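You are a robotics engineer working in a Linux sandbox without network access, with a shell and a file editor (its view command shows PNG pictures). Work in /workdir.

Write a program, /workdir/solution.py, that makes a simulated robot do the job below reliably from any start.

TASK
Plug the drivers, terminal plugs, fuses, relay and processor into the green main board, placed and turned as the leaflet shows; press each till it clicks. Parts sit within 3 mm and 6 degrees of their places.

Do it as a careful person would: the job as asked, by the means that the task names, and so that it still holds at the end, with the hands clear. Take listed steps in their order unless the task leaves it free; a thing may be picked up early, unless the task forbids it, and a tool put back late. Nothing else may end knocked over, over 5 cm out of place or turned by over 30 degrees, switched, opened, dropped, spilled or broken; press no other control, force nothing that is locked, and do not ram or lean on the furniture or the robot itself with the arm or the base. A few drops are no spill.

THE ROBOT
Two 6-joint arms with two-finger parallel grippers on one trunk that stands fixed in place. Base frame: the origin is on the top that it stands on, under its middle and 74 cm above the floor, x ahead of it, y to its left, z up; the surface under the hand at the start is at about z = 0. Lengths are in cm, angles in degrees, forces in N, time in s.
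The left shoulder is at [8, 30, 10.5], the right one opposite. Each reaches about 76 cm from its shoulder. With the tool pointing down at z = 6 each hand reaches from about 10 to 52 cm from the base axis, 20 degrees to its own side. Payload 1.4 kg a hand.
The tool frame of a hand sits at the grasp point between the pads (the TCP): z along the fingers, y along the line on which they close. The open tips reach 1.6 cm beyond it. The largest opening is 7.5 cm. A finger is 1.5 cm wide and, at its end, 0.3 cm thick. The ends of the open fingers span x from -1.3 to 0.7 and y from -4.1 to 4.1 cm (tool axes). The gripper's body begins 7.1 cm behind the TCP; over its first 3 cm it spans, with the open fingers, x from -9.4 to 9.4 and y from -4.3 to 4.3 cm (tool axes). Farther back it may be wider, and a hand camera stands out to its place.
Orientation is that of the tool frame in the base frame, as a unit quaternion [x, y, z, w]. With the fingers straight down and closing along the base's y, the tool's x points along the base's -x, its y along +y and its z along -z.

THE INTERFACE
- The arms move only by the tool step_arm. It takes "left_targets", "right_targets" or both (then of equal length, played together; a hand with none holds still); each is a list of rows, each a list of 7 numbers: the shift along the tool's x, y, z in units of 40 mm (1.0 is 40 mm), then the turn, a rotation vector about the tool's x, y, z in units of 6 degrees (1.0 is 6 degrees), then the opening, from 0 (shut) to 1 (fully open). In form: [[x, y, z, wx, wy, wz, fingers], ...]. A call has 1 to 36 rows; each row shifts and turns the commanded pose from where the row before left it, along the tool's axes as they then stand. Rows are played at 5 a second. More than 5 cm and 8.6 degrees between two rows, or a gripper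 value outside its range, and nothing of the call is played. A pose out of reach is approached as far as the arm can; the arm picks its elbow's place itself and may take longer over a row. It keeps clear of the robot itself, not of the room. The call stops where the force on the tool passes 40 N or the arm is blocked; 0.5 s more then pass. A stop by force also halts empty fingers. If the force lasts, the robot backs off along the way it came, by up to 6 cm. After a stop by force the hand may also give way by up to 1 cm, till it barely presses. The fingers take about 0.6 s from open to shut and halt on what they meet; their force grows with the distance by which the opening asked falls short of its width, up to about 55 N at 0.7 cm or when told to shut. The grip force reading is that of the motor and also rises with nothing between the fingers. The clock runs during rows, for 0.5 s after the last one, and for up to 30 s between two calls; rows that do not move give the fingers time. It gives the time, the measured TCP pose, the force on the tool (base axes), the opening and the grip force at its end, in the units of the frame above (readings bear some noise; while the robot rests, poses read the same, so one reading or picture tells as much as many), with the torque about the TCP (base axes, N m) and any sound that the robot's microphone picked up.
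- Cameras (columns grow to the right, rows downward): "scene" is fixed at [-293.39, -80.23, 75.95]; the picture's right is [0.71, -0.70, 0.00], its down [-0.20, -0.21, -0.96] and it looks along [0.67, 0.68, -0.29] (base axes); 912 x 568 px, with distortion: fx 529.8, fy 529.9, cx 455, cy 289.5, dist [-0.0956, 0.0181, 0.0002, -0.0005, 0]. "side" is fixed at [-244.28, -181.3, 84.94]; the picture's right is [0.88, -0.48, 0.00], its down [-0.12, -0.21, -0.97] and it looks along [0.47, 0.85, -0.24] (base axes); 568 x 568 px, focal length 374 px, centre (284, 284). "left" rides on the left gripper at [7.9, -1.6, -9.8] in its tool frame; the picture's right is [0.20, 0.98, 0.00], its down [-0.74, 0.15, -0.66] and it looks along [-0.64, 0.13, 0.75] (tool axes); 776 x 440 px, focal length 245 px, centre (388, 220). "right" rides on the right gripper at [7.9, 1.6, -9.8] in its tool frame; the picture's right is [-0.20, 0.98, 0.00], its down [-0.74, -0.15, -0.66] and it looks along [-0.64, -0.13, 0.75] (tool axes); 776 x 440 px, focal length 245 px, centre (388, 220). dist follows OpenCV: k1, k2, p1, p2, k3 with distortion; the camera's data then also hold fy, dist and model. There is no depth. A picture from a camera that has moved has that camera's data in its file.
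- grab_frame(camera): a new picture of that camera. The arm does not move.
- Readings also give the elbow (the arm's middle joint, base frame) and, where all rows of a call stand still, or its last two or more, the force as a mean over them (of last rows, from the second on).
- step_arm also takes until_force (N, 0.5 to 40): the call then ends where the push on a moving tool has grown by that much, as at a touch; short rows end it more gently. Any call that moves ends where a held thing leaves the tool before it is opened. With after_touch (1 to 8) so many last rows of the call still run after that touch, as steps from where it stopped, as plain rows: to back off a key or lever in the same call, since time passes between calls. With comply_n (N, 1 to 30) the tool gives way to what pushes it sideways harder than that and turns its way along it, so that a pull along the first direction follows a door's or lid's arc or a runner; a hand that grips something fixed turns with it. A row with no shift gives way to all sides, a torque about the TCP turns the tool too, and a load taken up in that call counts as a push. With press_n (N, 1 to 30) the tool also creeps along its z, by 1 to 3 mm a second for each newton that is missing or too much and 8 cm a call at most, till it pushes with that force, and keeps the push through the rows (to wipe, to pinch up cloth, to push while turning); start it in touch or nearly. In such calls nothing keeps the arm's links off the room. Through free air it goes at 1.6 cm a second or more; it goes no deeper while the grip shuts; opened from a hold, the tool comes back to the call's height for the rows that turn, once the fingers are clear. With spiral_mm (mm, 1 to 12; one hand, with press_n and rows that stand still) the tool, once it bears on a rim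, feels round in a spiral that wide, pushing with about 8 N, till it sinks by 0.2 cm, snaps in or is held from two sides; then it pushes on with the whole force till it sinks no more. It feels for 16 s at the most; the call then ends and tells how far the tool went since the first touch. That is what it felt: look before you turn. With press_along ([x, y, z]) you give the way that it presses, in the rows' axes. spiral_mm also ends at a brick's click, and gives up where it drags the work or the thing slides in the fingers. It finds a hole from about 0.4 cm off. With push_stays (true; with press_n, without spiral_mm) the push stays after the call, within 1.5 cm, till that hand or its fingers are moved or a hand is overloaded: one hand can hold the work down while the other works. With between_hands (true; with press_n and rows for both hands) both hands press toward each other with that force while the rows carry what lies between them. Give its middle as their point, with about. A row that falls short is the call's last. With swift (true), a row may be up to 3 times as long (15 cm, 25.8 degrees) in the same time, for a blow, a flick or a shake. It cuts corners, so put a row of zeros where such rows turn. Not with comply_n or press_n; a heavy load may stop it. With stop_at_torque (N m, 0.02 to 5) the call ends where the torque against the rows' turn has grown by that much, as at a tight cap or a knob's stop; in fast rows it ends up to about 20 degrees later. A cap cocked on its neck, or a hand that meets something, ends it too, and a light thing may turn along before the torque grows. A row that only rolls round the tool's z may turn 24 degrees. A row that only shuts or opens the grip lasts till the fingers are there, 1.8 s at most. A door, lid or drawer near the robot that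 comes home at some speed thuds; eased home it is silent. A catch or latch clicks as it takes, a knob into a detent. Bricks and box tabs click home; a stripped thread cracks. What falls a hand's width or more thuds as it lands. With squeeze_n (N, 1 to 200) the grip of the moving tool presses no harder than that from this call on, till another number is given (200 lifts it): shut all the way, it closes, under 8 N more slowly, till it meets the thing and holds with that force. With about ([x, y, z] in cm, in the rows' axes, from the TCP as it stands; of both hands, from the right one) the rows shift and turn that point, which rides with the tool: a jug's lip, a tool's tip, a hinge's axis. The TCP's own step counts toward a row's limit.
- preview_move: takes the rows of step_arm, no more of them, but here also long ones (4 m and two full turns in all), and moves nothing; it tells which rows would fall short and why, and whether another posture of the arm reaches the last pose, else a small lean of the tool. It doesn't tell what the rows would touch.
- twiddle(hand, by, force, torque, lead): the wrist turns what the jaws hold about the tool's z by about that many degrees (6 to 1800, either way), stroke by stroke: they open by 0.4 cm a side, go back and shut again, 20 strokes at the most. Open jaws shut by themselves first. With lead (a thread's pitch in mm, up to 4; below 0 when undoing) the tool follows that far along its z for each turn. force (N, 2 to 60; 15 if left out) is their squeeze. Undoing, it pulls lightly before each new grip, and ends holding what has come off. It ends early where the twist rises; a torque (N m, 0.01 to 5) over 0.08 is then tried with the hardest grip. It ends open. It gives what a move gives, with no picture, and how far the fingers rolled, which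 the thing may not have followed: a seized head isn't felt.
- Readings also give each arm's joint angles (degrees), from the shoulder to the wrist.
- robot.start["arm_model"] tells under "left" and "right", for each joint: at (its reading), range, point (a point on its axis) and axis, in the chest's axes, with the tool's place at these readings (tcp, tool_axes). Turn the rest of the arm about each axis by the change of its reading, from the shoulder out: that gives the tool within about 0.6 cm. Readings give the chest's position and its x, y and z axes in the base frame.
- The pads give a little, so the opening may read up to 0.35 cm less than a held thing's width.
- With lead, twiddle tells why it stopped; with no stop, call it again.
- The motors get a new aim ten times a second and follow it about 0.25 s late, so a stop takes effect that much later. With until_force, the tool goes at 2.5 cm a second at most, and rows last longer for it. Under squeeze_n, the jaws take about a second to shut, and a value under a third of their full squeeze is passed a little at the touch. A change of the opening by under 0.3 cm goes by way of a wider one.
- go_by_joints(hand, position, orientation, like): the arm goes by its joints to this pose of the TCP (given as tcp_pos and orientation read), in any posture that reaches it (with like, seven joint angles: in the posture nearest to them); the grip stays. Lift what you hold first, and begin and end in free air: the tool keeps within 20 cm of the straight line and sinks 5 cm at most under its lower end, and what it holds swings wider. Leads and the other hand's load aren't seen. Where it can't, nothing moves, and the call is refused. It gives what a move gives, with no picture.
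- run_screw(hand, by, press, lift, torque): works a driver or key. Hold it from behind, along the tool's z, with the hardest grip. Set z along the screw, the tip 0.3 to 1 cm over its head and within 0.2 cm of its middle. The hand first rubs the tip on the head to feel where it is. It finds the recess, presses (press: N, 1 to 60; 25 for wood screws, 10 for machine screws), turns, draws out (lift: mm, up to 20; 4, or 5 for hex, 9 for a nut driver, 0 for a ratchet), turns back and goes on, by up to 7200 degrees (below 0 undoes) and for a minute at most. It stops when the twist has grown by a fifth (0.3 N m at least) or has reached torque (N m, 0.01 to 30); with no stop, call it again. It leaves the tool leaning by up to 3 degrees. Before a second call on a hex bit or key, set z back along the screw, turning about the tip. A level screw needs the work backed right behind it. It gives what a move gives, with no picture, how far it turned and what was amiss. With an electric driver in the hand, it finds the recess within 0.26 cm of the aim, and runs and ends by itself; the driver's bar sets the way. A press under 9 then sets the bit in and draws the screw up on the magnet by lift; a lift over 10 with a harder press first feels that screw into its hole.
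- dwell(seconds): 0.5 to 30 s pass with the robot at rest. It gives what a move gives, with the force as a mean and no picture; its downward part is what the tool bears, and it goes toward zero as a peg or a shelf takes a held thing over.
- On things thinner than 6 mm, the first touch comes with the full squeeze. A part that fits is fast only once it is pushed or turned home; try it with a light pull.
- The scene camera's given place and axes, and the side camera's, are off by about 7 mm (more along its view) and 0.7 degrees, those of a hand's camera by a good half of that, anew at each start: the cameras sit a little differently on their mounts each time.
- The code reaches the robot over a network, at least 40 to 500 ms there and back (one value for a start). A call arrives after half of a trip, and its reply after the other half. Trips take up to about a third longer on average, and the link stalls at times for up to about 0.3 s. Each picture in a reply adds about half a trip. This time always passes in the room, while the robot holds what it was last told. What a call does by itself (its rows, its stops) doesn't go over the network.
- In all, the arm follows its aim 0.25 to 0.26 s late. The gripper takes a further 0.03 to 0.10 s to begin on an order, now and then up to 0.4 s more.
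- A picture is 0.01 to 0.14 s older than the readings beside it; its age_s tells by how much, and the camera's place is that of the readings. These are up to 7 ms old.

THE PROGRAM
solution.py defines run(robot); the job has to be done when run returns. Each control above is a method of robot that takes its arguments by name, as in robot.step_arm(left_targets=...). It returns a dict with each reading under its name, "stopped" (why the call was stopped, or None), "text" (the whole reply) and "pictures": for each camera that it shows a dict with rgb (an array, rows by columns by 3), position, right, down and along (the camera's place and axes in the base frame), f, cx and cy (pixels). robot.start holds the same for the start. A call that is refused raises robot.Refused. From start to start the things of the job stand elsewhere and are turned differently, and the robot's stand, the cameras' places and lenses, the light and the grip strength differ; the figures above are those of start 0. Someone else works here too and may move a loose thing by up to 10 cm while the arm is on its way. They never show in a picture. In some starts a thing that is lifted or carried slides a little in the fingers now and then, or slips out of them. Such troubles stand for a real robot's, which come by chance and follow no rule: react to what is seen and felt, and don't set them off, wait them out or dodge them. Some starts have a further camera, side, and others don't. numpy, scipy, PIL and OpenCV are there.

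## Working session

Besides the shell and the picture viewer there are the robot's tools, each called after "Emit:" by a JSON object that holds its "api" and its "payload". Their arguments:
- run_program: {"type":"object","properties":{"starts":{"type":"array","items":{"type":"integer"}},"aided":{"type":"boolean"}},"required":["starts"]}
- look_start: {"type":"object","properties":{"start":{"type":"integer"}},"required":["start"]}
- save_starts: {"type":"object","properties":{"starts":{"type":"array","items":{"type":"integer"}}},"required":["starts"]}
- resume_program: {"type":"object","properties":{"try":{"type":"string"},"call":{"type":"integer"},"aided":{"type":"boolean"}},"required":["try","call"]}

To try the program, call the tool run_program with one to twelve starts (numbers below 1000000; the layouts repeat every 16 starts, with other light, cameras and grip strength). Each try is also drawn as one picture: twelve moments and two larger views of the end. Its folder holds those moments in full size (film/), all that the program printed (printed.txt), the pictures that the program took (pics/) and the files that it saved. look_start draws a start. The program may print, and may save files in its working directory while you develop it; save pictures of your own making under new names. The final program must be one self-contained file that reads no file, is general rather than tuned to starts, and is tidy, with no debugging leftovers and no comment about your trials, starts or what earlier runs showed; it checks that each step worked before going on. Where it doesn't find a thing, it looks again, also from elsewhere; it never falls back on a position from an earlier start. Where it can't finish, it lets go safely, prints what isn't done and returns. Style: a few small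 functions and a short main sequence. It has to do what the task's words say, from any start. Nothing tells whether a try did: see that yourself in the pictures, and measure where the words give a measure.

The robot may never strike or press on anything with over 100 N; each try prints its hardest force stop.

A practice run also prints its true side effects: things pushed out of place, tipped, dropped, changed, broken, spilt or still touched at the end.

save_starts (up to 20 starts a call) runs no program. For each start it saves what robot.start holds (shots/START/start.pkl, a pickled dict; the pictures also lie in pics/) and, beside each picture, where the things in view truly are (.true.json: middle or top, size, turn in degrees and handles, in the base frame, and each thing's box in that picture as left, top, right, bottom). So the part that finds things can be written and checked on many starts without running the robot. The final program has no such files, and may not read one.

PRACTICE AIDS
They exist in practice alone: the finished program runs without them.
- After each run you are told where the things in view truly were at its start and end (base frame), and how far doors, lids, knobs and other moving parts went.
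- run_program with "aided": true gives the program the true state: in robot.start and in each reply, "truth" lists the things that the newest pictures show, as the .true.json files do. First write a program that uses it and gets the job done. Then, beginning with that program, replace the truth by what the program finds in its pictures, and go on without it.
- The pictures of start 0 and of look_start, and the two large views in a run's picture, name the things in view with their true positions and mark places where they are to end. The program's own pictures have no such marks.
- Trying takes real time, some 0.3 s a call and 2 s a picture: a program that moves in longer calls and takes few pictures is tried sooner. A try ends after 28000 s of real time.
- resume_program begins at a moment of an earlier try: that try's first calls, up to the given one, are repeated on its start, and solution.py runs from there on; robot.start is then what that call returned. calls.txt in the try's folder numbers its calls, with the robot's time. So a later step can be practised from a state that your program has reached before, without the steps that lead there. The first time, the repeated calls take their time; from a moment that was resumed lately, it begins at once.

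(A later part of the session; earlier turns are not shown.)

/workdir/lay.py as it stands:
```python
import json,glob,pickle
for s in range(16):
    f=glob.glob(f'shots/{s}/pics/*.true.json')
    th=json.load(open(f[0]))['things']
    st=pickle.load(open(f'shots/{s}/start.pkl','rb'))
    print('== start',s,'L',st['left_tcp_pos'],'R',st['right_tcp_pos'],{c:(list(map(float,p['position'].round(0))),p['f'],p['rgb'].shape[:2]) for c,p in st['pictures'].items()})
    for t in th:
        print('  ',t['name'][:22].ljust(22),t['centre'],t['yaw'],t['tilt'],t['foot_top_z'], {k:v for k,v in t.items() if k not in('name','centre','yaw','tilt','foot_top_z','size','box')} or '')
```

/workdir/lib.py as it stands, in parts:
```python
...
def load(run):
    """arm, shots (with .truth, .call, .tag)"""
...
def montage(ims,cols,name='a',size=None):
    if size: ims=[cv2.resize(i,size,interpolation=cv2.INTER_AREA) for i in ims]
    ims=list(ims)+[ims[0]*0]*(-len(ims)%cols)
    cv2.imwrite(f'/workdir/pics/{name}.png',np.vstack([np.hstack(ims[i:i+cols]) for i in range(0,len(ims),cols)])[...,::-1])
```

```bash
cd /workdir && cat src/s4_vision.py src/s6_plan.py
```

```text
# ---------------------------------------------------------------- pictures

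FOCAL, CENTRE, FRAME = 244.6, np.array([387.5, 219.5]), (0, 0, 776, 440)


def camera_pose(picture):
    pose = shift(*picture['position'])
    pose[:3, :3] = Rotation.from_matrix(np.transpose([picture[axis] for axis in ('right', 'down', 'along')])).as_matrix()
    return pose


def project(points):
    return points[..., :2] / np.maximum(points[..., 2:], .3) * FOCAL + CENTRE


def sample(image, pixels):
    """The image's values at these places, and zero outside it."""
    u, v = np.moveaxis(np.rint(pixels).astype(int), -1, 0)
    inside = (u >= 0) & (v >= 0) & (u < image.shape[1]) & (v < image.shape[0])
    return (image[v * inside, u * inside].T * inside.T).T


def blur(image, sigma):
    return cv2.GaussianBlur(image, (0, 0), sigma)


def grow(image, radius):
    return cv2.dilate(image, cv2.getStructuringElement(cv2.MORPH_ELLIPSE, (2 * radius + 1, 2 * radius + 1)))


def open_view(mount, width, margin):
    """One where the hand's camera looks past the hand, else zero."""
    hidden = np.zeros(FRAME[:1:-1], np.uint8)
    pieces = [finger[i:i + 2].reshape(-1, 3) for finger in finger_points(width) for i in range(len(FINGER) - 1)]
    for piece in (*pieces, list(product((-9.6, 1.1), (-4.7, 4.7), (-7, -12)))):
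        cv2.fillConvexPoly(hidden, cv2.convexHull(np.int32(project(carry(inverse(mount), piece)).round())), 1)
    return 1 - grow(hidden, margin)


@cache
def palette(white):
    """For each paint and each colour code, how well the colour suits the paint, from zero to one."""
    colours = np.float32(np.stack(combinations(*[np.arange(1.5, 256, 4)] * 3), -1) / white)
    hue, saturation, brightness = cv2.cvtColor(colours[None], cv2.COLOR_RGB2HSV)[0].T

    def within(values, low, high, soft):
        return np.clip(1 + np.minimum(values - low, high - values) / soft, 0, 1)

    return np.array([within((hue + 35) % 360 - 35, h0, h1, 9) * within(saturation, s0, s1, .13)
                     * within(brightness, v0, v1, .05 + .25 * brightness) for h0, h1, s0, s1, v0, v1 in PAINTS.values()])


class Shot:
    """A picture of a hand's camera."""

    def __init__(self, arm, picture, white=None):
        self.arm, self.rgb, self.width = arm, picture['rgb'], arm.width()
        self.joints = arm.solve(camera_pose(picture) @ inverse(arm.given_mount))
        self.place()
        self.white = white or table_grey([self])

    def place(self):
        """Works out the camera's pose by the arm's present calibration."""
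        self.camera = self.arm.tool(self.joints) @ self.arm.mount()
        self.open = open_view(self.arm.mount(), self.width, 14 if self.arm.errors is USUAL_ERRORS else 4)

    def pixels(self, points):
        return project(carry(inverse(self.camera), points))

    def codes(self):
        return np.int32(self.rgb >> 2) @ np.int32([4096, 64, 1])

    def likeness(self, paint):
        return palette(self.white)[PAINT[paint]][self.codes()]

    def window(self, thing, margin):
        pixels = self.pixels(carry(thing.pose, corners(thing.boxes))).reshape(-1, 2)
        size = np.array(FRAME[2:])
        return (*np.int32(np.clip(pixels.min(0) - margin, 0, size - 8)), *np.int32(np.clip(pixels.max(0) + margin, 8, size)))


def table_grey(shots):
    """The commonest pale colour straight below the camera."""
    spread = np.stack(combinations(np.arange(-20, 20), np.arange(-20, 20), [0]), -1)
    colours = np.float32(np.vstack([sample(shot.rgb * shot.open[..., None], shot.pixels(spread + shot.camera[:3, 3] * [1, 1, 0]))
                                    for shot in shots]))
    pale = colours[(np.ptp(colours, axis=1) < .3 * colours.mean(1)) & (colours.mean(1) > 60)]
    return tuple(np.median(pale, 0)) if len(pale) > 20 else (150., 150., 150.)


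def crop(image, window):
    return image[window[1]:window[3], window[0]:window[2]]


# ---------------------------------------------------------------- comparing pictures with the boxes

def render(things, camera, window=FRAME, fine=1):
    """For each pixel, or each of fine x fine parts of it: the depth, and the face (3 x paint + axis, or -1)."""
    u, v = (np.float32((np.arange(window[i] * fine, window[i + 2] * fine) + .5) / fine - .5 - CENTRE[i]) / FOCAL
            for i in (0, 1))
    depth, face = np.full((len(v), len(u)), np.inf, np.float32), np.full((len(v), len(u)), -1, np.int16)
    for thing in things:
        pose = inverse(camera) @ thing.pose
        axes, eye = np.float32(pose[:3, :3, None, None]), inverse(pose)[:3, 3]
        slope = 1 / (axes[0] * u + (axes[1] * v[:, None] + axes[2]) + 1e-12)
        pixels = np.maximum((project(carry(pose, corners(thing.boxes))) - window[:2] + .5) * fine, 0).astype(int)
        for block, (u0, v0), (u1, v1) in zip(thing.boxes, pixels.min(1), pixels.max(1) + 1):
            area = np.s_[..., v0:v1, u0:u1]
            low, high = (np.float32(side - eye)[:, None, None] * slope[area] for side in (block[:3], block[3:6]))
            entry = np.minimum(low, high)
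            near = entry.max(0)
            hit = (near <= np.maximum(low, high).min(0)) & (near < depth[area]) & (near > 0)
            np.copyto(depth[area], near, where=hit)
            np.copyto(face[area], np.where(entry[2] == near, np.int16(2), entry[1] == near) + np.int16(3 * block[6]), where=hit)
    return depth, face


def smooth(image, weight, sigma):
    return blur(image * weight[..., None], sigma) / (blur(weight, sigma)[..., None] + 1e-6)


def imitate(seen, usable, face, fine):
    """Paints the faces in the colours that they have in the picture, before what surrounds them there."""
    def shrink(image):
        return cv2.resize(image, usable.shape[::-1], interpolation=cv2.INTER_AREA)

    cover = shrink(np.float32(face >= 0))
    ground = (1 - cover)[..., None] * smooth(seen, (1 - grow(np.ceil(cover), 2)) * usable, 2.5)
    faces = face[fine // 2::fine, fine // 2::fine]
    inside = (faces >= 0) & (usable > 0)
    colours = np.zeros((3 * len(PAINTS) + 1, 3), np.float32)
    counts = np.bincount(faces[inside], minlength=len(colours))[:, None]
    for _ in range(3):
        rest = (seen - blur(shrink(colours[face]) + ground, .75))[inside]
        colours += np.stack([np.bincount(faces[inside], channel, len(colours)) for channel in rest.T], 1) / (counts + 1)
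    return blur(shrink(colours[face]) + ground, .75)


def compare(shot, thing, others, sigma, fine):
    """The normal equations for the nudge that makes the thing's edges meet those in the picture."""
    window = shot.window(thing, 8)
    seen = crop(shot.rgb, window) / np.float32(shot.white)
    depth, face = render([thing], shot.camera, window, fine)
    depth = -grow(-depth[fine // 2::fine, fine // 2::fine], 3)
    hidden = -grow(-render(others, shot.camera, window)[0], 2) < depth
    usable = np.float32(crop(shot.open, window) * ~(hidden & (depth < 1e3)))
    weight = usable * (depth < 1e3)
    drawn, seen = (smooth(image, weight, sigma) - smooth(image, weight, 3 * sigma + 2)
                   for image in (imitate(seen, usable, face, fine), seen))
    contrast = grow((drawn ** 2).sum(2), 2)
    edges = (weight > 0) & (contrast > .001)
    if edges.sum() < 30:
        return np.zeros((6, 7)), 0.
    ray = np.c_[(np.argwhere(edges)[:, ::-1] + window[:2] - CENTRE) / FOCAL, np.ones(edges.sum())]
    across, down = (cv2.Sobel(drawn, -1, *order, scale=FOCAL / 8)[edges] for order in ((1, 0), (0, 1)))
    slope = np.stack([across, down, -across * ray[:, :1] - down * ray[:, 1:2]], 2) / depth[edges][:, None, None]
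    slope = -slope @ shot.camera[:3, :3].T
    lever = carry(shot.camera, ray * depth[edges][:, None]) - thing.pose[:3, 3]
    rest = (seen - drawn)[edges]
    rows = np.concatenate([slope, np.radians(np.cross(lever[:, None], slope)), rest[..., None]], 2)
    misfit = (rest ** 2).sum(1)
    rows = (rows / np.sqrt(1 + misfit / (3 * np.median(misfit) + contrast[edges] / 4))[:, None, None]).reshape(-1, 7)
    return rows[:, :6].T @ rows, 1 - misfit.sum() / (seen[edges] ** 2).sum()


def fit(shots, thing, blurs, others=(), fine=2, stiffness=(.1, .1, .1, 1e-4, 1e-4, 1e-4)):
    """Moves a thing till it matches the pictures; gives it, and the share of their pattern that it explains."""
    for sigma in blurs:
        equations, shares = zip(*(compare(shot, thing, others, sigma, fine) for shot in shots))
        equations = sum(equations)
        thing = Thing(thing.kind, nudge(thing.pose, np.linalg.solve(equations[:, :6] + np.diag(stiffness), equations[:, 6])))
    return thing, np.mean(shares)


# ---------------------------------------------------------------- finding the large things

CHART = np.stack(np.meshgrid(np.arange(-20, 100, .5), np.arange(-100, 100, .5), [0.], indexing='ij'), -1)[:, :, 0]


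def locate(shots, marks, step=4, shun=None):
    """The level pose at which the marks (paint, point, weight) best lie on their paints, and how well they do."""
    charts = {}
    for paint in {paint for paint, _, _ in marks}:
        images = [(shot.likeness(paint) - .4) * shot.open for shot in shots]
        for z in {point[2] for name, point, _ in marks if name == paint}:
            pixels = [shot.pixels(CHART + [0, 0, z]) for shot in shots]
            charts[paint, z] = blur(sum(map(sample, images, pixels)) / np.float32(
                .5 + sum(sample(shot.open, at) for shot, at in zip(shots, pixels))), 1)
    best = (-np.inf, None)
    for yaw in range(0, 360, step):
        score = sum(weight * np.roll(charts[paint, point[2]], np.int32(np.rint(-2 * carry(spin('z', yaw), [point])[0, :2])), (0, 1))
                    for paint, point, weight in marks) / sum(abs(weight) for _, _, weight in marks)
        if shun is not None:
            score[np.linalg.norm(CHART - shun[:3, 3], axis=-1) < 15] = -1
        if score.max() > best[0]:
            best = score.max(), shift(*CHART.reshape(-1, 3)[score.argmax()]) @ spin('z', yaw)
    return best[::-1]


BOARD_MARKS = [*((kind.split()[0], (x + dx, y + dy, 1.8), 2) for kind, x, y in SOCKETS if 'driver' in kind
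                 for dx, dy in product((-1, 1), (-1.3, 1.3))),
               *((kind.split()[0], (x, y + dy, 1.8), 2) for kind, x, y in SOCKETS if 'fuse' in kind for dy in (-.6, .6)),
               *(('pcb', (x, y, 1.8), 1) for x in np.linspace(-13.2, 13.2, 7) for y in (-6.7, .4, 4.3, 6.7)),
               *(('pcb', (x, y, 1.8), -1) for x, y in [*product((-11, -4, 4, 11), (-8.5, 8.5)), *product((-15, 15), (-5, 0, 5))])]


# ---------------------------------------------------------------- finding the parts

def accounted(shot, things):
    """For each pixel, how well the table and these things account for its colour."""
    paints = render(things, shot.camera)[1] // 3
    paints[paints < 0] = PAINT['table']
    codes = shot.codes()
    return np.max([palette(shot.white)[paint][codes] * grow(np.uint8(paints == paint), 4) for paint in np.unique(paints)], 0)


def upended(up):
    """A turn that brings this direction of a part to the top."""
    return spin('y', -np.degrees(np.arccos(np.clip(up[..., 2], -1, 1)))) @ spin('z', -heading(up))


@cache
def rests(kind):
    """The directions of a part that point up when it rests on a level surface."""
    hull = ConvexHull(corners(MODELS[kind][np.ptp(corners(MODELS[kind]), axis=1).prod(1) > .1]).reshape(-1, 3))
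    return np.unique(-hull.equations[:, :3].round(3) + 0, axis=0)


def silhouettes(kind, poses, grid):
    """The paint (or -1) that rays along z through the grid's points meet, for a part in each of many poses."""
    back = np.float32(inverse(poses))
    starts, slope = np.moveaxis(carry(back, np.float32(grid)), 2, 0), 1 / (back[:, :3, 2].T[..., None] + 1e-9)
    starts = np.ascontiguousarray(starts * slope)
    depth, paints = np.full(starts.shape[1:], np.inf, np.float32), np.full(starts.shape[1:], -1)
    for block in np.float32(MODELS[kind]):
        low, high = block[:3, None, None] * slope, block[3:6, None, None] * slope
        near = (np.minimum(low, high) - starts).max(0)
        hit = (near <= (np.maximum(low, high) - starts).min(0)) & (near < depth)
        depth[hit], paints[hit] = near[hit], block[6]
    return paints


def guesses(shots, known, kind, point, count):
    """The few poses near a point, among all turns, in which a part best covers the unaccounted colours."""
    steps = np.arange(40)
    ups = np.vstack([rests(kind), (spin('z', 137.5 * steps) @ spin('y', np.degrees(np.arccos(1 - (steps + .5) / 20))))[:, :3, 2]])
    middle = Thing(kind, np.eye(4)).middle
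    turns = (spin('z', np.arange(0, 360, 15)[:, None]) @ upended(ups) @ shift(*-middle)).reshape(-1, 4, 4)
    radius = np.linalg.norm(corners(MODELS[kind]) - middle, axis=-1).max()
    grid = np.stack(combinations(*[np.linspace(-radius, radius, 22)] * 2, [0]), -1)
    grid = grid[np.linalg.norm(grid, axis=1) < radius]
    places = point + np.stack(combinations(*[np.arange(-1.8, 1.9, .3)] * 2, np.arange(-1.2, 1.6, .3)), -1)
    score = 0
    for shot, usual in zip(shots, known):
        facing = upended((point - shot.camera[:3, 3]) / np.linalg.norm(point - shot.camera[:3, 3]))
        paints, pixels = silhouettes(kind, facing @ turns, grid), shot.pixels(places[:, None] + grid @ facing[:3, :3])
        codes, usual, visible = (sample(image, pixels) for image in (shot.codes(), usual, shot.open))
        for paint in np.unique(paints[paints >= 0]):
            score += np.float32(paints == paint) @ np.float32((palette(shot.white)[paint][codes] - usual) * visible).T
    for _ in range(count):
        turn, place = np.unravel_index(score.argmax(), score.shape)
        yield Thing(kind, shift(*places[place]) @ turns[turn])
        score[np.min([angle_between(turns, turns[turn] @ spin('z', half)) for half in (0, 180)], 0) < 30] = -np.inf


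def coverage(shot, usual, thing):
    """The area, in square cm, that the thing accounts for in a picture, less the area that speaks against it."""
    window = shot.window(thing, 2)
    depth, face = render([thing], shot.camera, window)
    gain = (palette(shot.white)[face // 3, crop(shot.codes(), window)] - crop(usual, window)) * crop(shot.open, window)
    return gain[face >= 0] @ depth[face >= 0] ** 3 / FOCAL ** 2 / distance(shot.camera, thing.pose)


# ---------------------------------------------------------------- getting about

class Relief:
    """The height of whatever stands on the table."""
    CELL, CORNER, SHAPE = .2, np.array([-30, -110]), (1100, 650)

    def __init__(self, things):
        heights = np.zeros(self.SHAPE, np.float32)
        blocks = [block for thing in things for block in carry(thing.pose, corners(thing.boxes))]
        for block in sorted(blocks, key=lambda block: block[:, 2].max()):
            outline = np.int32(np.rint((block[:, :2] - self.CORNER) / self.CELL))
            cv2.fillConvexPoly(heights, cv2.convexHull(outline), block[:, 2].max())
        self.fine, self.coarse = heights, grow(heights, 11)

    def room(self, points, heights):
        return points[..., 2] - sample(heights, (points[..., :2] - self.CORNER) / self.CELL)

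    def headroom(self, arm, q):
        """How far the hand is above the height at which it may travel, over parts not yet seen too."""
        points = np.concatenate(arm.outline(q, arm.opening), -2)
        return np.minimum(self.room(points, self.coarse) - 1.5, points[..., 2] - 5.5).min(-1)


def raised(arm, q, height, outward=0.):
    """The postures that put the tool above these, leaning outward no more than its reach demands."""
    turn = spin('z', -arm.side * q[:, 0])
    pose = turn @ shift(outward, 0, height) @ inverse(turn) @ arm.tool(q)
    pivot = shift(*pose[:, :3, 3].T) @ turn
    options = pivot @ spin('y', -np.arange(0, 90, 2.)[:, None]) @ inverse(pivot) @ pose
    best = np.minimum(arm.leeway(options), 0).argmax(0)
    return np.clip(arm.posture(options[best, np.arange(len(q))]), JOINT_LOW, JOINT_HIGH)


def travel(arm, relief, goal, extra=0.):
    """Goes up, across and down to a posture."""
    line = np.linspace(arm.solve(arm.aim), goal, 21)
    route, detour = line, np.zeros((2, len(line)))
    for _ in range(3):
        detour -= np.minimum([relief.headroom(arm, route) - extra, arm.elbow_room(route)], 0)
        route = raised(arm, line, maximum_filter1d(detour[0], 3), detour[1])
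    if arm.adrift:
        arm.follow(route[:1])
        arm.anchor()
    arm.follow(route[:1], route[1:], [goal])


@cache
def lookouts(arm):
    """Many postures, with the first joint at zero, in which the camera looks down at the table."""
    q = np.random.default_rng(0).uniform(JOINT_LOW + 4, JOINT_HIGH - 4, (250000, 6)) * [0, 1, 1, 1, 1, 1]
    q = q[(np.abs(q[:, 1:4].sum(1) - 165) < 55) & (np.abs(q[:, 4] - 90) < 50)]
    tool = arm.links(q)[5]
    return q[(tool[:, 2, 3] > 7) & (tool[:, 2, 3] < 28) & (tool[:, 0, 3] > 22)]


def effort(arm, q):
    """About how many seconds the way to these postures takes."""
    now, then = arm.links(arm.solve(arm.aim))[5], arm.links(q)[5]
    return np.maximum(distance(now, then) / 20, np.linalg.norm(q - arm.solve(arm.aim), axis=-1) / 45)


def first_clear(arm, relief, q, cost, radius=90.):
    """The cheapest of these postures that keeps clear of things and within the radius of the arm's foot."""
    for batch in np.array_split(q[np.argsort(cost)], len(q) // 200 + 1):
        extent = np.linalg.norm(arm.outline(batch, arm.opening)[1][..., :2] - arm.foot[:2], axis=-1).max(-1)
        clear = (relief.headroom(arm, batch) > 0) & (arm.elbow_room(batch) > 1) & (extent < radius)
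        if clear.any():
            return batch[clear.argmax()]
    raise Setback('there is no place to look from')


def vantage(arm, relief, point, away, earlier, radius=90.):
    """A posture that shows the point from about that far, and from another side than the earlier shots."""
    q = np.tile(lookouts(arm), (3, 1))
    q[:, 0] = -arm.side * heading(point - arm.foot) + np.random.default_rng(len(earlier)).normal(0, 20, len(q))
    q = q[np.abs(q[:, 0]) < 115]
    camera = arm.tool(q) @ arm.mount()
    view = 1 - grow(np.pad(1 - open_view(arm.mount(), arm.opening, 0)[1:-1, 120:-120], ((1, 1), (120, 120)),
                           constant_values=1), 50)
    shown = sample(view, project(carry(inverse(camera), [point])[:, 0])) > 0
    q, ray = q[shown], camera[shown, :3, 3] - point
    length = np.linalg.norm(ray, axis=1)
    cost = np.abs(length - away) / 2 + 6 * np.abs(ray[:, 2] / length - .8) + effort(arm, q)
    for shot in earlier:
        before = shot.camera[:3, 3] - point
        cost += 16 * np.maximum(ray @ before / length / np.linalg.norm(before) - .55, 0)
    return first_clear(arm, relief, q, cost, radius)
```

```bash
cd /workdir && cat build.py lib.py cal.py src/dev.py exp/collect.py t2.py
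```

```text
#!/usr/bin/env python3
"""build.py [final | exp/file.py]: dev builds append the recording harness"""
import sys,glob
a=sys.argv[1:]
s=''.join(open(f).read() for f in sorted(glob.glob('/workdir/src/s[0-9]_*.py')))
if a!=['final']: s+='\n'+''.join(open(f).read() for f in a)+open('/workdir/src/dev.py').read()
open('/workdir/solution.py','w').write(s);compile(s,'solution.py','exec');print(len(s.splitlines()),'lines')
import glob,pickle,time,sys,json,re,os
exec(compile(''.join(open(f).read() for f in sorted(glob.glob('/workdir/src/s[0-9]_*.py'))),'/workdir/solution.py','exec'))
np.set_printoptions(precision=2,suppress=True,linewidth=200)
from types import SimpleNamespace as NS
def log(*a): print(*[np.round(x,2) if isinstance(x,(float,np.floating)) else x for x in a])
def mkarm(name,s=0): return Arm(NS(start=pickle.load(open(f'/workdir/shots/{s}/start.pkl','rb'))),name)
def sub(p,a,b):
    s=open(p).read();assert s.count(a)==1,(p,a,s.count(a));open(p,'w').write(s.replace(a,b))
def load(run):
    """arm, shots (with .truth, .call, .tag)"""
    d=glob.glob(f'/workdir/runs/{run}')[0];st,R=pickle.load(open(d+'/rec.pkl','rb'))
    G=[(i+1,r) for i,(n,k,r) in enumerate(R) if n=='grab_frame'];h=list(G[-1][1]['pictures'])[0]
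    arm=Arm(NS(start=st),h);F=[f for f in sorted(glob.glob(d+'/pics/*.png'),key=lambda f:int(f.split('/')[-1].split('_')[0])) if '/000_' not in f];S=[]
    tags=dict(pickle.load(open(d+'/tags.pkl','rb'))[1]) if os.path.exists(d+'/tags.pkl') else {}
    if os.path.exists(d+'/errors.npy'): arm.errors=np.load(d+'/errors.npy')
    for (i,r),f in zip(G,F):
        arm.reply=next((c for n,k,c in R[i-1::-1] if h+'_grip_width' in c),st)
        s=Shot(arm,dict(r['pictures'][h],rgb=cv2.imread(f)[...,::-1].copy()),(150,150,150));s.truth=r.get('truth');s.call=i;s.tag=tags.get(i);s.file=f;S.append(s)
    w=table_grey(S[:5])
    for s in S: s.white=w
    return arm,S
RUNS=['008_start1']+[f'010_start{s}' for s in(0,4,6,7,12,13)]
def wire(shot,things,col=(255,255,0),k=1,im=None):
    im=cv2.resize(shot.rgb,None,fx=k,fy=k,interpolation=cv2.INTER_CUBIC) if im is None else im
    f=render(things,shot.camera,FRAME,k)[1];e=(f!=np.roll(f,1,0))|(f!=np.roll(f,1,1));im[e]=col;return im
def montage(ims,cols,name='a',size=None):
    if size: ims=[cv2.resize(i,size,interpolation=cv2.INTER_AREA) for i in ims]
    ims=list(ims)+[ims[0]*0]*(-len(ims)%cols)
    cv2.imwrite(f'/workdir/pics/{name}.png',np.vstack([np.hstack(ims[i:i+cols]) for i in range(0,len(ims),cols)])[...,::-1])
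from lib import *
def calibrate(arm,sights,board):
    q=np.array([s.joints for s,_ in sights]);P=np.array([m[1] for m in BOARD_MARKS])
    V=[sample(s.open,project(carry(p,P)))>0 for s,p in sights];mid=[shift(*P[v].mean(0)) for v in V];seen=[p@m for (_,p),m in zip(sights,mid)]
    sig=[np.repeat([.06,.1+.04*np.linalg.norm(p[:3,3])/20/v.mean()**2],3) for p,v in zip(seen,V)]
    def res(v):
        arm.errors=USUAL_ERRORS+v[3:]*ERROR_SPREAD;B=board@shift(v[0],v[1])@spin('z',v[2])
        return np.array([gap(B@m,c@p)/s for c,p,m,s in zip(arm.tool(q)@arm.mount(),seen,mid,sig)]),B
    r=least_squares(lambda v:np.r_[res(v)[0].ravel(),v[3:]],np.zeros(27),loss='soft_l1',f_scale=2)
    return res(r.x)
def one(run):
    arm,S=load(run);t=time.time()
    sights=[];S=[s for s in S if not(run=='010_start0' and s.call<22)]
    tr=[t for s in S for t in s.truth if 'main' in t['name']][-1];B0=B=shift(*tr['centre'][:2])@spin('z',tr['yaw'])
    vis=lambda s:sample(s.open,s.pixels(carry(B,[m[1] for m in BOARD_MARKS]))).mean()
    S=sorted([s for s in S if vis(s)>.4 and distance(s.camera,B)<2*s.camera[2,3]],key=lambda s:-s.camera[2,3])
    for s in S:
        s.place();p,sc=locate([s],BOARD_MARKS)
        b,share=fit([s],Thing('main board',p),(6,5,4,3,2,2,1.5,1,1,.6,.6),fine=1)
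        if share>.4: sights.append((s,inverse(s.camera)@b.pose));e,B=calibrate(arm,sights,B)
        else: log('  bad',s.call,vis(s),sc,share,gap(p,b.pose),gap(B,p))
    print(run,len(S),'rms',e.std(0),np.abs(e).max(1),'\n',arm.errors[:6],arm.errors[6:12]*100,arm.errors[12:18],arm.errors[18:],'\nboard err',gap(B0,B),time.time()-t)
    np.save(f'runs/{run}/errors.npy',arm.errors);np.save(f'runs/{run}/board.npy',B)
    pickle.dump((arm.name,arm.given_mount,B0,[(s.joints,p) for s,p in sights]),open(f'runs/{run}/sights.pkl','wb'))
if __name__=='__main__':
    from multiprocessing import Pool
    Pool(2).map(one,RUNS)

import pickle, time, traceback, builtins
np.set_printoptions(precision=2,suppress=True,linewidth=200)
TRUTH={};REC=[];LOG=[]
def log(*a):
    LOG.append(f'[{len(REC)}] '+' '.join(str(np.round(x,2)) if isinstance(x,(float,np.floating)) else str(x) for x in a))
    if ECHO: builtins.print(LOG[-1])
ECHO=False
class Recorder:
    def __init__(s,robot):
        s.robot=robot;s.start=robot.start;s.Refused=robot.Refused
    def __getattr__(s,name):
        def call(**kw):
            try: r=getattr(s.robot,name)(**kw)
            except s.Refused as e:
                REC.append((name,kw,{'refused':str(e)}));log('REFUSED',name,e);raise
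            c={k:v for k,v in r.items() if k!='pictures'}
            c['pictures']={k:{a:b for a,b in p.items() if a!='rgb'} for k,p in r['pictures'].items()}
            REC.append((name,kw,c))
            if r.get('truth'): TRUTH['now']=r['truth']
            extra=[l for l in r['text'].splitlines() if not l.startswith(('t:','left_','right_','chest','taken','left joints','right joints'))]
            if extra: log('SAYS',' | '.join(extra))
            return r
        return call
_run=run
def run(robot):
    t=time.time()
    try: _run(Recorder(robot))
    except Exception: log(traceback.format_exc());print(LOG[-1][-600:])
    finally:
        st={k:v for k,v in robot.start.items() if k!='pictures'};st['pictures']={k:{a:b for a,b in p.items() if a!='rgb'} for k,p in robot.start['pictures'].items()}
        pickle.dump((st,REC),open('rec.pkl','wb'));open('log.txt','w').write('\n'.join(LOG)+'\n')
        print('real %.0f s, cpu %.0f s'%(time.time()-t,time.process_time()))

def sharpness(camera, view, points):
    local=carry(inverse(camera),points)
    return sample(view,project(local))*np.minimum(1,(40*camera[...,2,3,None]/(local**2).sum(-1))**2)
def overview(arm, relief, shots, radius):
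    x,y=combinations(np.arange(6,82,4.),np.arange(-20,76,4.)*arm.side)
    P=np.stack([x,y,0*x+1],1);P=P[np.linalg.norm(P-arm.foot,axis=1)<74]
    view=open_view(arm.mount(),arm.opening,14)
    seen=sum(sharpness(s.camera,view,P) for s in shots)+0*P[:,0]
    rng=np.random.default_rng(len(shots));q=rng.permutation(lookouts(arm))[:3000];q[:,0]=rng.uniform(-60,90,len(q))
    gain=sharpness(arm.tool(q)@arm.mount(),view,P)@np.exp(-2*seen)
    return first_clear(arm,relief,q,-gain/(effort(arm,q)+8),radius)
def run(robot):
    left=any(t['name']=='green main board' and t['centre'][1]>0 for t in robot.start['truth'])
    arm=Arm(robot,'left' if left else 'right');other=Arm(robot,'right' if left else 'left')
    known={};shots=[];tags=[]
    def note(tr):
        for t in tr or []: known[(t['name'],round(t['centre'][0]),round(t['centre'][1]))]=t
    def snap(tag):
        r=robot.grab_frame(camera=arm.name);note(r['truth']);shots.append(Shot(arm,r['pictures'][arm.name]));tags.append((len(REC),tag))
    def relief():
        return Relief([Thing('trunk',np.eye(4)),Thing('idle',shift(z=-10.5)@other.links(other.joints())[0])]+[Thing('leaflet',shift(*t['centre'][:2])@spin('z',t['yaw'])) for t in known.values() if 'leaflet' in t['name']])
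    MODELS['idle']=np.array(box('other',14,0,44,12,0,45))
    note(robot.start['truth'])
    other.follow(raised(other,other.joints()[None],0,min(0,21-np.linalg.norm((other.aim[:3,3]-other.foot)[:2]))))
    try:
        R=relief()
        for i in range(5): travel(arm,R,overview(arm,R,shots,42),1);snap('s1')
        b=next(t for t in known.values() if t['name']=='green main board');R=relief();n=len(shots)
        for i in range(8): travel(arm,R,vantage(arm,R,carry(shift(*b['centre'])@spin('z',b['yaw']),[((-1)**(i//4)*5,0,0)])[0],19,shots[n:],50),1);snap('cal')
        for i in range(5): travel(arm,R,overview(arm,R,shots,90),1);snap('s2')
        parts=[t for t in known.values() if 'board' not in t['name'] and 'leaflet' not in t['name']]
        for t in sorted(parts,key=lambda t:heading(np.array(t['centre'])-arm.foot)):
            n=len(shots)
            for i in range(2): travel(arm,R,vantage(arm,R,np.array(t['centre']),14,shots[n:],max(50,np.linalg.norm((t['centre']-arm.foot)[:2])+5)),.5);snap(t)
    finally:
        pickle.dump((arm.name,tags,list(known.values())),open('tags.pkl','wb'));print(len(known),'things',arm.reply['t'])
from lib import *
TRAY_MARKS=[*(('teal',(x,y,1),1) for x in(-6.7,0,6.7) for y in(-11.7,-5.5,0,5.5,11.7)),*(('teal',(x,y,1),-1) for x,y in[*product((-8.3,8.3),(-11,-4,4,11)),*product((-6,0,6),(-13.3,13.3))])]
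ims=[]
for run in RUNS:
    arm,S=load(run);S=S[:18];t=time.time();a,sa=locate(S,TRAY_MARKS);b,sb=locate(S,TRAY_MARKS,shun=a);out=[]
    for p in(a,b):
        vis=lambda s:sample(s.open,s.pixels(carry(p,[m[1] for m in TRAY_MARKS]))).mean()*s.camera[2,3]/distance(s.camera,p)**2
        V=sorted(S,key=vis)[-3:]
        c=[fit(V,Thing(k,p@spin('z',h)),(3,2,1),fine=1,stiffness=(0,0,1e9,1e9,1e9,0)) for k in('tray A','tray B') for h in(0,180)]
        T=max(c,key=lambda x:x[1])[0];log(run,sa,sb,np.array([x[1] for x in c]),gap(np.eye(4),T.pose),time.time()-t);out.append(T)
        if run in RUNS[2:4]: ims.append(wire(V[-1],[T]))
    pickle.dump([(t.kind,t.pose) for t in out],open(f'runs/{run}/trays.pkl','wb'))
montage(ims,2)
```

```bash
cd /workdir && export OMP_NUM_THREADS=1 && cat > t.py <<'E'
from lib import *
arm,S=load('010_start7')
print(len(S)); 
for t in S[20].truth: print(t)
montage([S[i].rgb for i in (0,1,6,14,20,31)],2)
E
python3 t.py; python3 lay.py | head -60
```

```text
50
{'name': 'green main board', 'centre': [29.2, 30.2, 1.4], 'size': [30.0, 18.0, 2.7], 'yaw': 137.0, 'tilt': 0, 'foot_top_z': [0.0, 2.7]}
{'name': 'motor driver', 'centre': [72.3, 28.4, 1.2], 'size': [2.4, 3.6, 2.4], 'yaw': 3.0, 'tilt': 0, 'foot_top_z': [0.0, 2.5]}
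{'name': 'motor driver', 'centre': [51.7, 48.6, 2.2], 'size': [2.4, 3.6, 2.4], 'yaw': -168.0, 'tilt': 0, 'foot_top_z': [1.0, 3.5]}
{'name': 'motor driver', 'centre': [66.3, 32.3, 2.2], 'size': [2.4, 3.6, 2.4], 'yaw': -149.0, 'tilt': 0, 'foot_top_z': [1.0, 3.5]}
{'name': 'motor driver', 'centre': [55.2, 19.2, 1.2], 'size': [2.4, 3.6, 2.4], 'yaw': -169.0, 'tilt': 0, 'foot_top_z': [0.0, 2.5]}
{'name': 'motor driver', 'centre': [44.1, 40.4, 1.2], 'size': [2.4, 3.6, 2.4], 'yaw': 73.0, 'tilt': 0, 'foot_top_z': [0.0, 2.5]}
{'name': 'motor driver', 'centre': [49.9, 33.5, 1.2], 'size': [2.4, 3.6, 2.4], 'yaw': -127.0, 'tilt': 0, 'foot_top_z': [0.0, 2.5]}
{'name': 'terminal plug', 'centre': [41.7, 1.0, 1.3], 'size': [2.2, 1.4, 2.6], 'yaw': 29.0, 'tilt': 0, 'foot_top_z': [0.0, 2.6]}
{'name': 'terminal plug', 'centre': [14.3, 3.5, 2.3], 'size': [2.2, 1.4, 2.6], 'yaw': -16.0, 'tilt': 0, 'foot_top_z': [1.0, 3.6]}
{'name': 'terminal plug', 'centre': [35.0, -2.8, 2.3], 'size': [2.2, 1.4, 2.6], 'yaw': -166.0, 'tilt': 0, 'foot_top_z': [1.0, 3.6]}
{'name': 'terminal plug', 'centre': [30.1, -1.5, 2.3], 'size': [2.2, 1.4, 2.6], 'yaw': -47.0, 'tilt': 0, 'foot_top_z': [1.0, 3.6]}
{'name': 'terminal plug', 'centre': [42.5, -3.3, 1.3], 'size': [2.2, 1.4, 2.6], 'yaw': -147.0, 'tilt': 0, 'foot_top_z': [0.0, 2.6]}
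{'name': 'terminal plug', 'centre': [13.2, -2.1, 1.3], 'size': [2.2, 1.4, 2.6], 'yaw': 91.0, 'tilt': 0, 'foot_top_z': [0.0, 2.6]}
{'name': 'plug-in fuse', 'centre': [66.1, 25.8, 0.9], 'size': [2.9, 0.9, 2.9], 'yaw': 171.0, 'tilt': 80, 'foot_top_z': [-0.1, 1.9]}
{'name': 'plug-in fuse', 'centre': [71.2, 48.6, 0.4], 'size': [2.9, 0.9, 2.9], 'yaw': 148.0, 'tilt': 90, 'foot_top_z': [0.0, 0.9]}
{'name': 'power relay', 'centre': [11.7, 14.2, 1.6], 'size': [2.8, 2.8, 3.2], 'yaw': 110.0, 'tilt': 0, 'foot_top_z': [0.0, 3.3]}
== start 0 L [39.46, 29.7, 11.39] R [30.71, -29.69, 12.11] {'scene': ([-293.0, -80.0, 76.0], 529.8, (568, 912)), 'right': ([23.0, -28.0, 22.0], 244.6, (440, 776)), 'left': ([32.0, 28.0, 21.0], 244.6, (440, 776)), 'side': ([-244.0, -181.0, 85.0], 374.1, (568, 568))}
   green main board       [39.7, 21.1, 1.4] 133.0 0 [0.0, 2.7] 
   motor driver           [43.5, 45.5, 1.2] -7.0 0 [0.0, 2.5] 
   motor driver           [54.9, 29.8, 1.2] -103.0 0 [0.0, 2.5] 
   motor driver           [45.9, 34.3, 1.2] -149.0 0 [0.0, 2.5] 
   motor driver           [75.9, 38.9, 1.2] -29.0 0 [0.0, 2.5] 
   motor driver           [73.5, 32.0, 1.2] 137.0 0 [0.0, 2.5] 
   motor driver           [71.1, 40.8, 1.1] 171.0 37 [-0.6, 2.8] 
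   terminal plug          [16.5, -5.5, 1.3] 104.0 0 [0.0, 2.6] 
   terminal plug          [60.2, 14.3, 0.7] -49.0 90 [0.0, 1.4] 
   plug-in fuse           [55.5, 11.6, 0.4] 167.0 90 [0.0, 0.9] 
   plug-in fuse           [66.2, 35.2, 1.8] -55.0 105 [1.0, 2.6] 
   power relay            [15.8, 10.0, 2.6] 153.0 0 [1.0, 4.3] 
   processor module       [12.0, 14.4, 1.0] -156.0 0 [0.0, 2.1] 
   drive unit parts board [59.2, 39.1, 1.0] -135.0 0 [0.0, 1.9] 
   drive unit parts board [23.1, 3.0, 1.0] -135.0 0 [0.0, 1.9] 
   drive unit leaflet     [62.1, -2.1, 13.3] -133.0 0 [0.0, 26.5] 
== start 1 L [18.77, 62.96, 10.81] R [38.76, -22.06, 11.76] {'scene': ([135.0, 77.0, 150.0], 552.0, (568, 912)), 'right': ([31.0, -20.0, 22.0], 244.6, (440, 776)), 'left': ([11.0, 61.0, 21.0], 244.6, (440, 776)), 'side': ([-301.0, 14.0, 51.0], 329.6, (568, 568))}
   green main board       [38.1, 23.1, 1.4] -138.0 0 [0.0, 2.7] 
   motor driver           [65.5, 46.3, 1.2] 133.0 0 [0.0, 2.5] 
   motor driver           [55.8, 44.3, 2.1] 74.0 37 [0.4, 3.8] 
   motor driver           [60.0, 54.7, 1.2] 166.0 0 [0.0, 2.5] 
   motor driver           [40.7, 45.5, 1.2] -129.0 0 [0.0, 2.5] 
   motor driver           [35.6, 40.1, 1.2] 134.0 0 [0.0, 2.5] 
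   motor driver           [51.1, 53.2, 1.2] 14.0 0 [0.0, 2.5] 
   terminal plug          [10.5, 2.8, 1.3] 105.0 0 [0.0, 2.6] 
   terminal plug          [46.6, 8.0, 1.3] -44.0 0 [0.0, 2.6] 
   terminal plug          [37.3, -2.9, 1.3] -157.0 0 [0.0, 2.6] 
   terminal plug          [18.3, 21.8, 1.3] 97.0 0 [0.0, 2.6] 
   terminal plug          [32.6, -7.8, 1.3] 93.0 0 [0.0, 2.6] 
   terminal plug          [11.2, 11.7, 1.3] -148.0 0 [0.0, 2.6] 
   plug-in fuse           [64.4, 25.7, 1.1] 177.0 73 [-0.2, 2.5] 
   plug-in fuse           [60.1, 24.7, 0.4] -31.0 90 [0.0, 0.9] 
   power relay            [40.1, 5.9, 1.6] -81.0 0 [0.0, 3.3] 
== start 2 L [39.77, 29.68, 12.24] R [30.56, -29.72, 12.45] {'scene': ([-274.0, 58.0, 138.0], 327.3, (568, 912)), 'right': ([23.0, -28.0, 22.0], 244.6, (440, 776)), 'left': ([32.0, 28.0, 22.0], 244.6, (440, 776)), 'side': ([-60.0, 275.0, 74.0], 292.2, (568, 568))}
   green main board       [41.0, 21.5, 1.4] -136.0 0 [0.0, 2.7] 
   motor driver           [50.9, 13.6, 1.2] 143.0 0 [0.0, 2.5] 
   motor driver           [64.5, 19.1, 1.2] 67.0 0 [0.0, 2.5] 
   motor driver           [73.9, 29.6, 1.2] 25.0 0 [0.0, 2.5] 
   motor driver           [51.9, 48.3, 2.2] 155.0 0 [1.0, 3.5] 
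   motor driver           [39.2, 43.1, 1.2] 113.0 0 [0.0, 2.5] 
   terminal plug          [45.5, 0.4, 1.3] -145.0 0 [0.0, 2.6] 
   terminal plug          [49.1, 2.8, 1.3] -20.0 0 [0.0, 2.6] 
   terminal plug          [34.6, 39.7, 1.3] -110.0 0 [0.0, 2.6] 
   plug-in fuse           [70.9, 40.3, 0.4] -32.0 90 [0.0, 0.9] 
   plug-in fuse           [58.3, 19.1, 0.4] -20.0 90 [0.0, 0.9] 
   processor module       [29.2, 33.9, 1.0] 100.0 0 [0.0, 2.1] 
   drive unit parts board [59.2, 38.2, 1.0] -134.0 0 [0.0, 1.9] 
   drive unit parts board [28.0, -2.0, 1.0] -134.0 0 [0.0, 1.9] 
   drive unit leaflet     [60.4, -4.1, 13.3] -136.0 0 [0.0, 26.5] 
== start 3 L [18.71, 62.92, 11.61] R [29.9, -24.32, 12.52] {'scene': ([-222.0, -67.0, 143.0], 434.3, (568, 912)), 'right': ([22.0, -23.0, 22.0], 244.6, (440, 776)), 'left': ([11.0, 61.0, 21.0], 244.6, (440, 776)), 'side': ([-243.0, -86.0, 83.0], 259.6, (568, 568))}
   green main board       [26.7, 34.0, 1.4] 134.0 0 [0.0, 2.7] 
   motor driver           [56.0, 59.0, 1.2] -49.0 0 [0.0, 2.5] 
   motor driver           [50.4, 30.5, 1.2] 45.0 0 [0.0, 2.5] 
   motor driver           [51.9, 61.9, 1.2] -129.0 0 [0.0, 2.5] 
   motor driver           [40.9, 39.1, 1.2] 21.0 0 [0.0, 2.5] 
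   terminal plug          [25.4, -5.9, 1.3] 64.0 0 [0.0, 2.6] 
   terminal plug          [21.5, -4.2, 1.3] -126.0 0 [0.0, 2.6] 
   plug-in fuse           [58.5, 28.0, 0.4] 28.0 90 [0.0, 0.9] 
   power relay            [41.2, 12.2, 1.6] -52.0 0 [0.0, 3.3] Traceback (most recent call last):
  File "/workdir/lay.py", line 6, in <module>
    print('== start',s,'L',st['left_tcp_pos'],'R',st['right_tcp_pos'],{c:(list(map(float,p['position'].round(0))),p['f'],p['rgb'].shape[:2]) for c,p in st['pictures'].items()})
    ~~~~~^^^^^^^^^^^^^^^^^^^^^^^^^^^^^^^^^^^^^^^^^^^^^^^^^^^^^^^^^^^^^^^^^^^^^^^^^^^^^^^^^^^^^^^^^^^^^^^^^^^^^^^^^^^^^^^^^^^^^^^^^^^^^^^^^^^^^^^^^^^^^^^^^^^^^^^^^^^^^^^^^^^^^^^
BrokenPipeError: [Errno 32] Broken pipe
```

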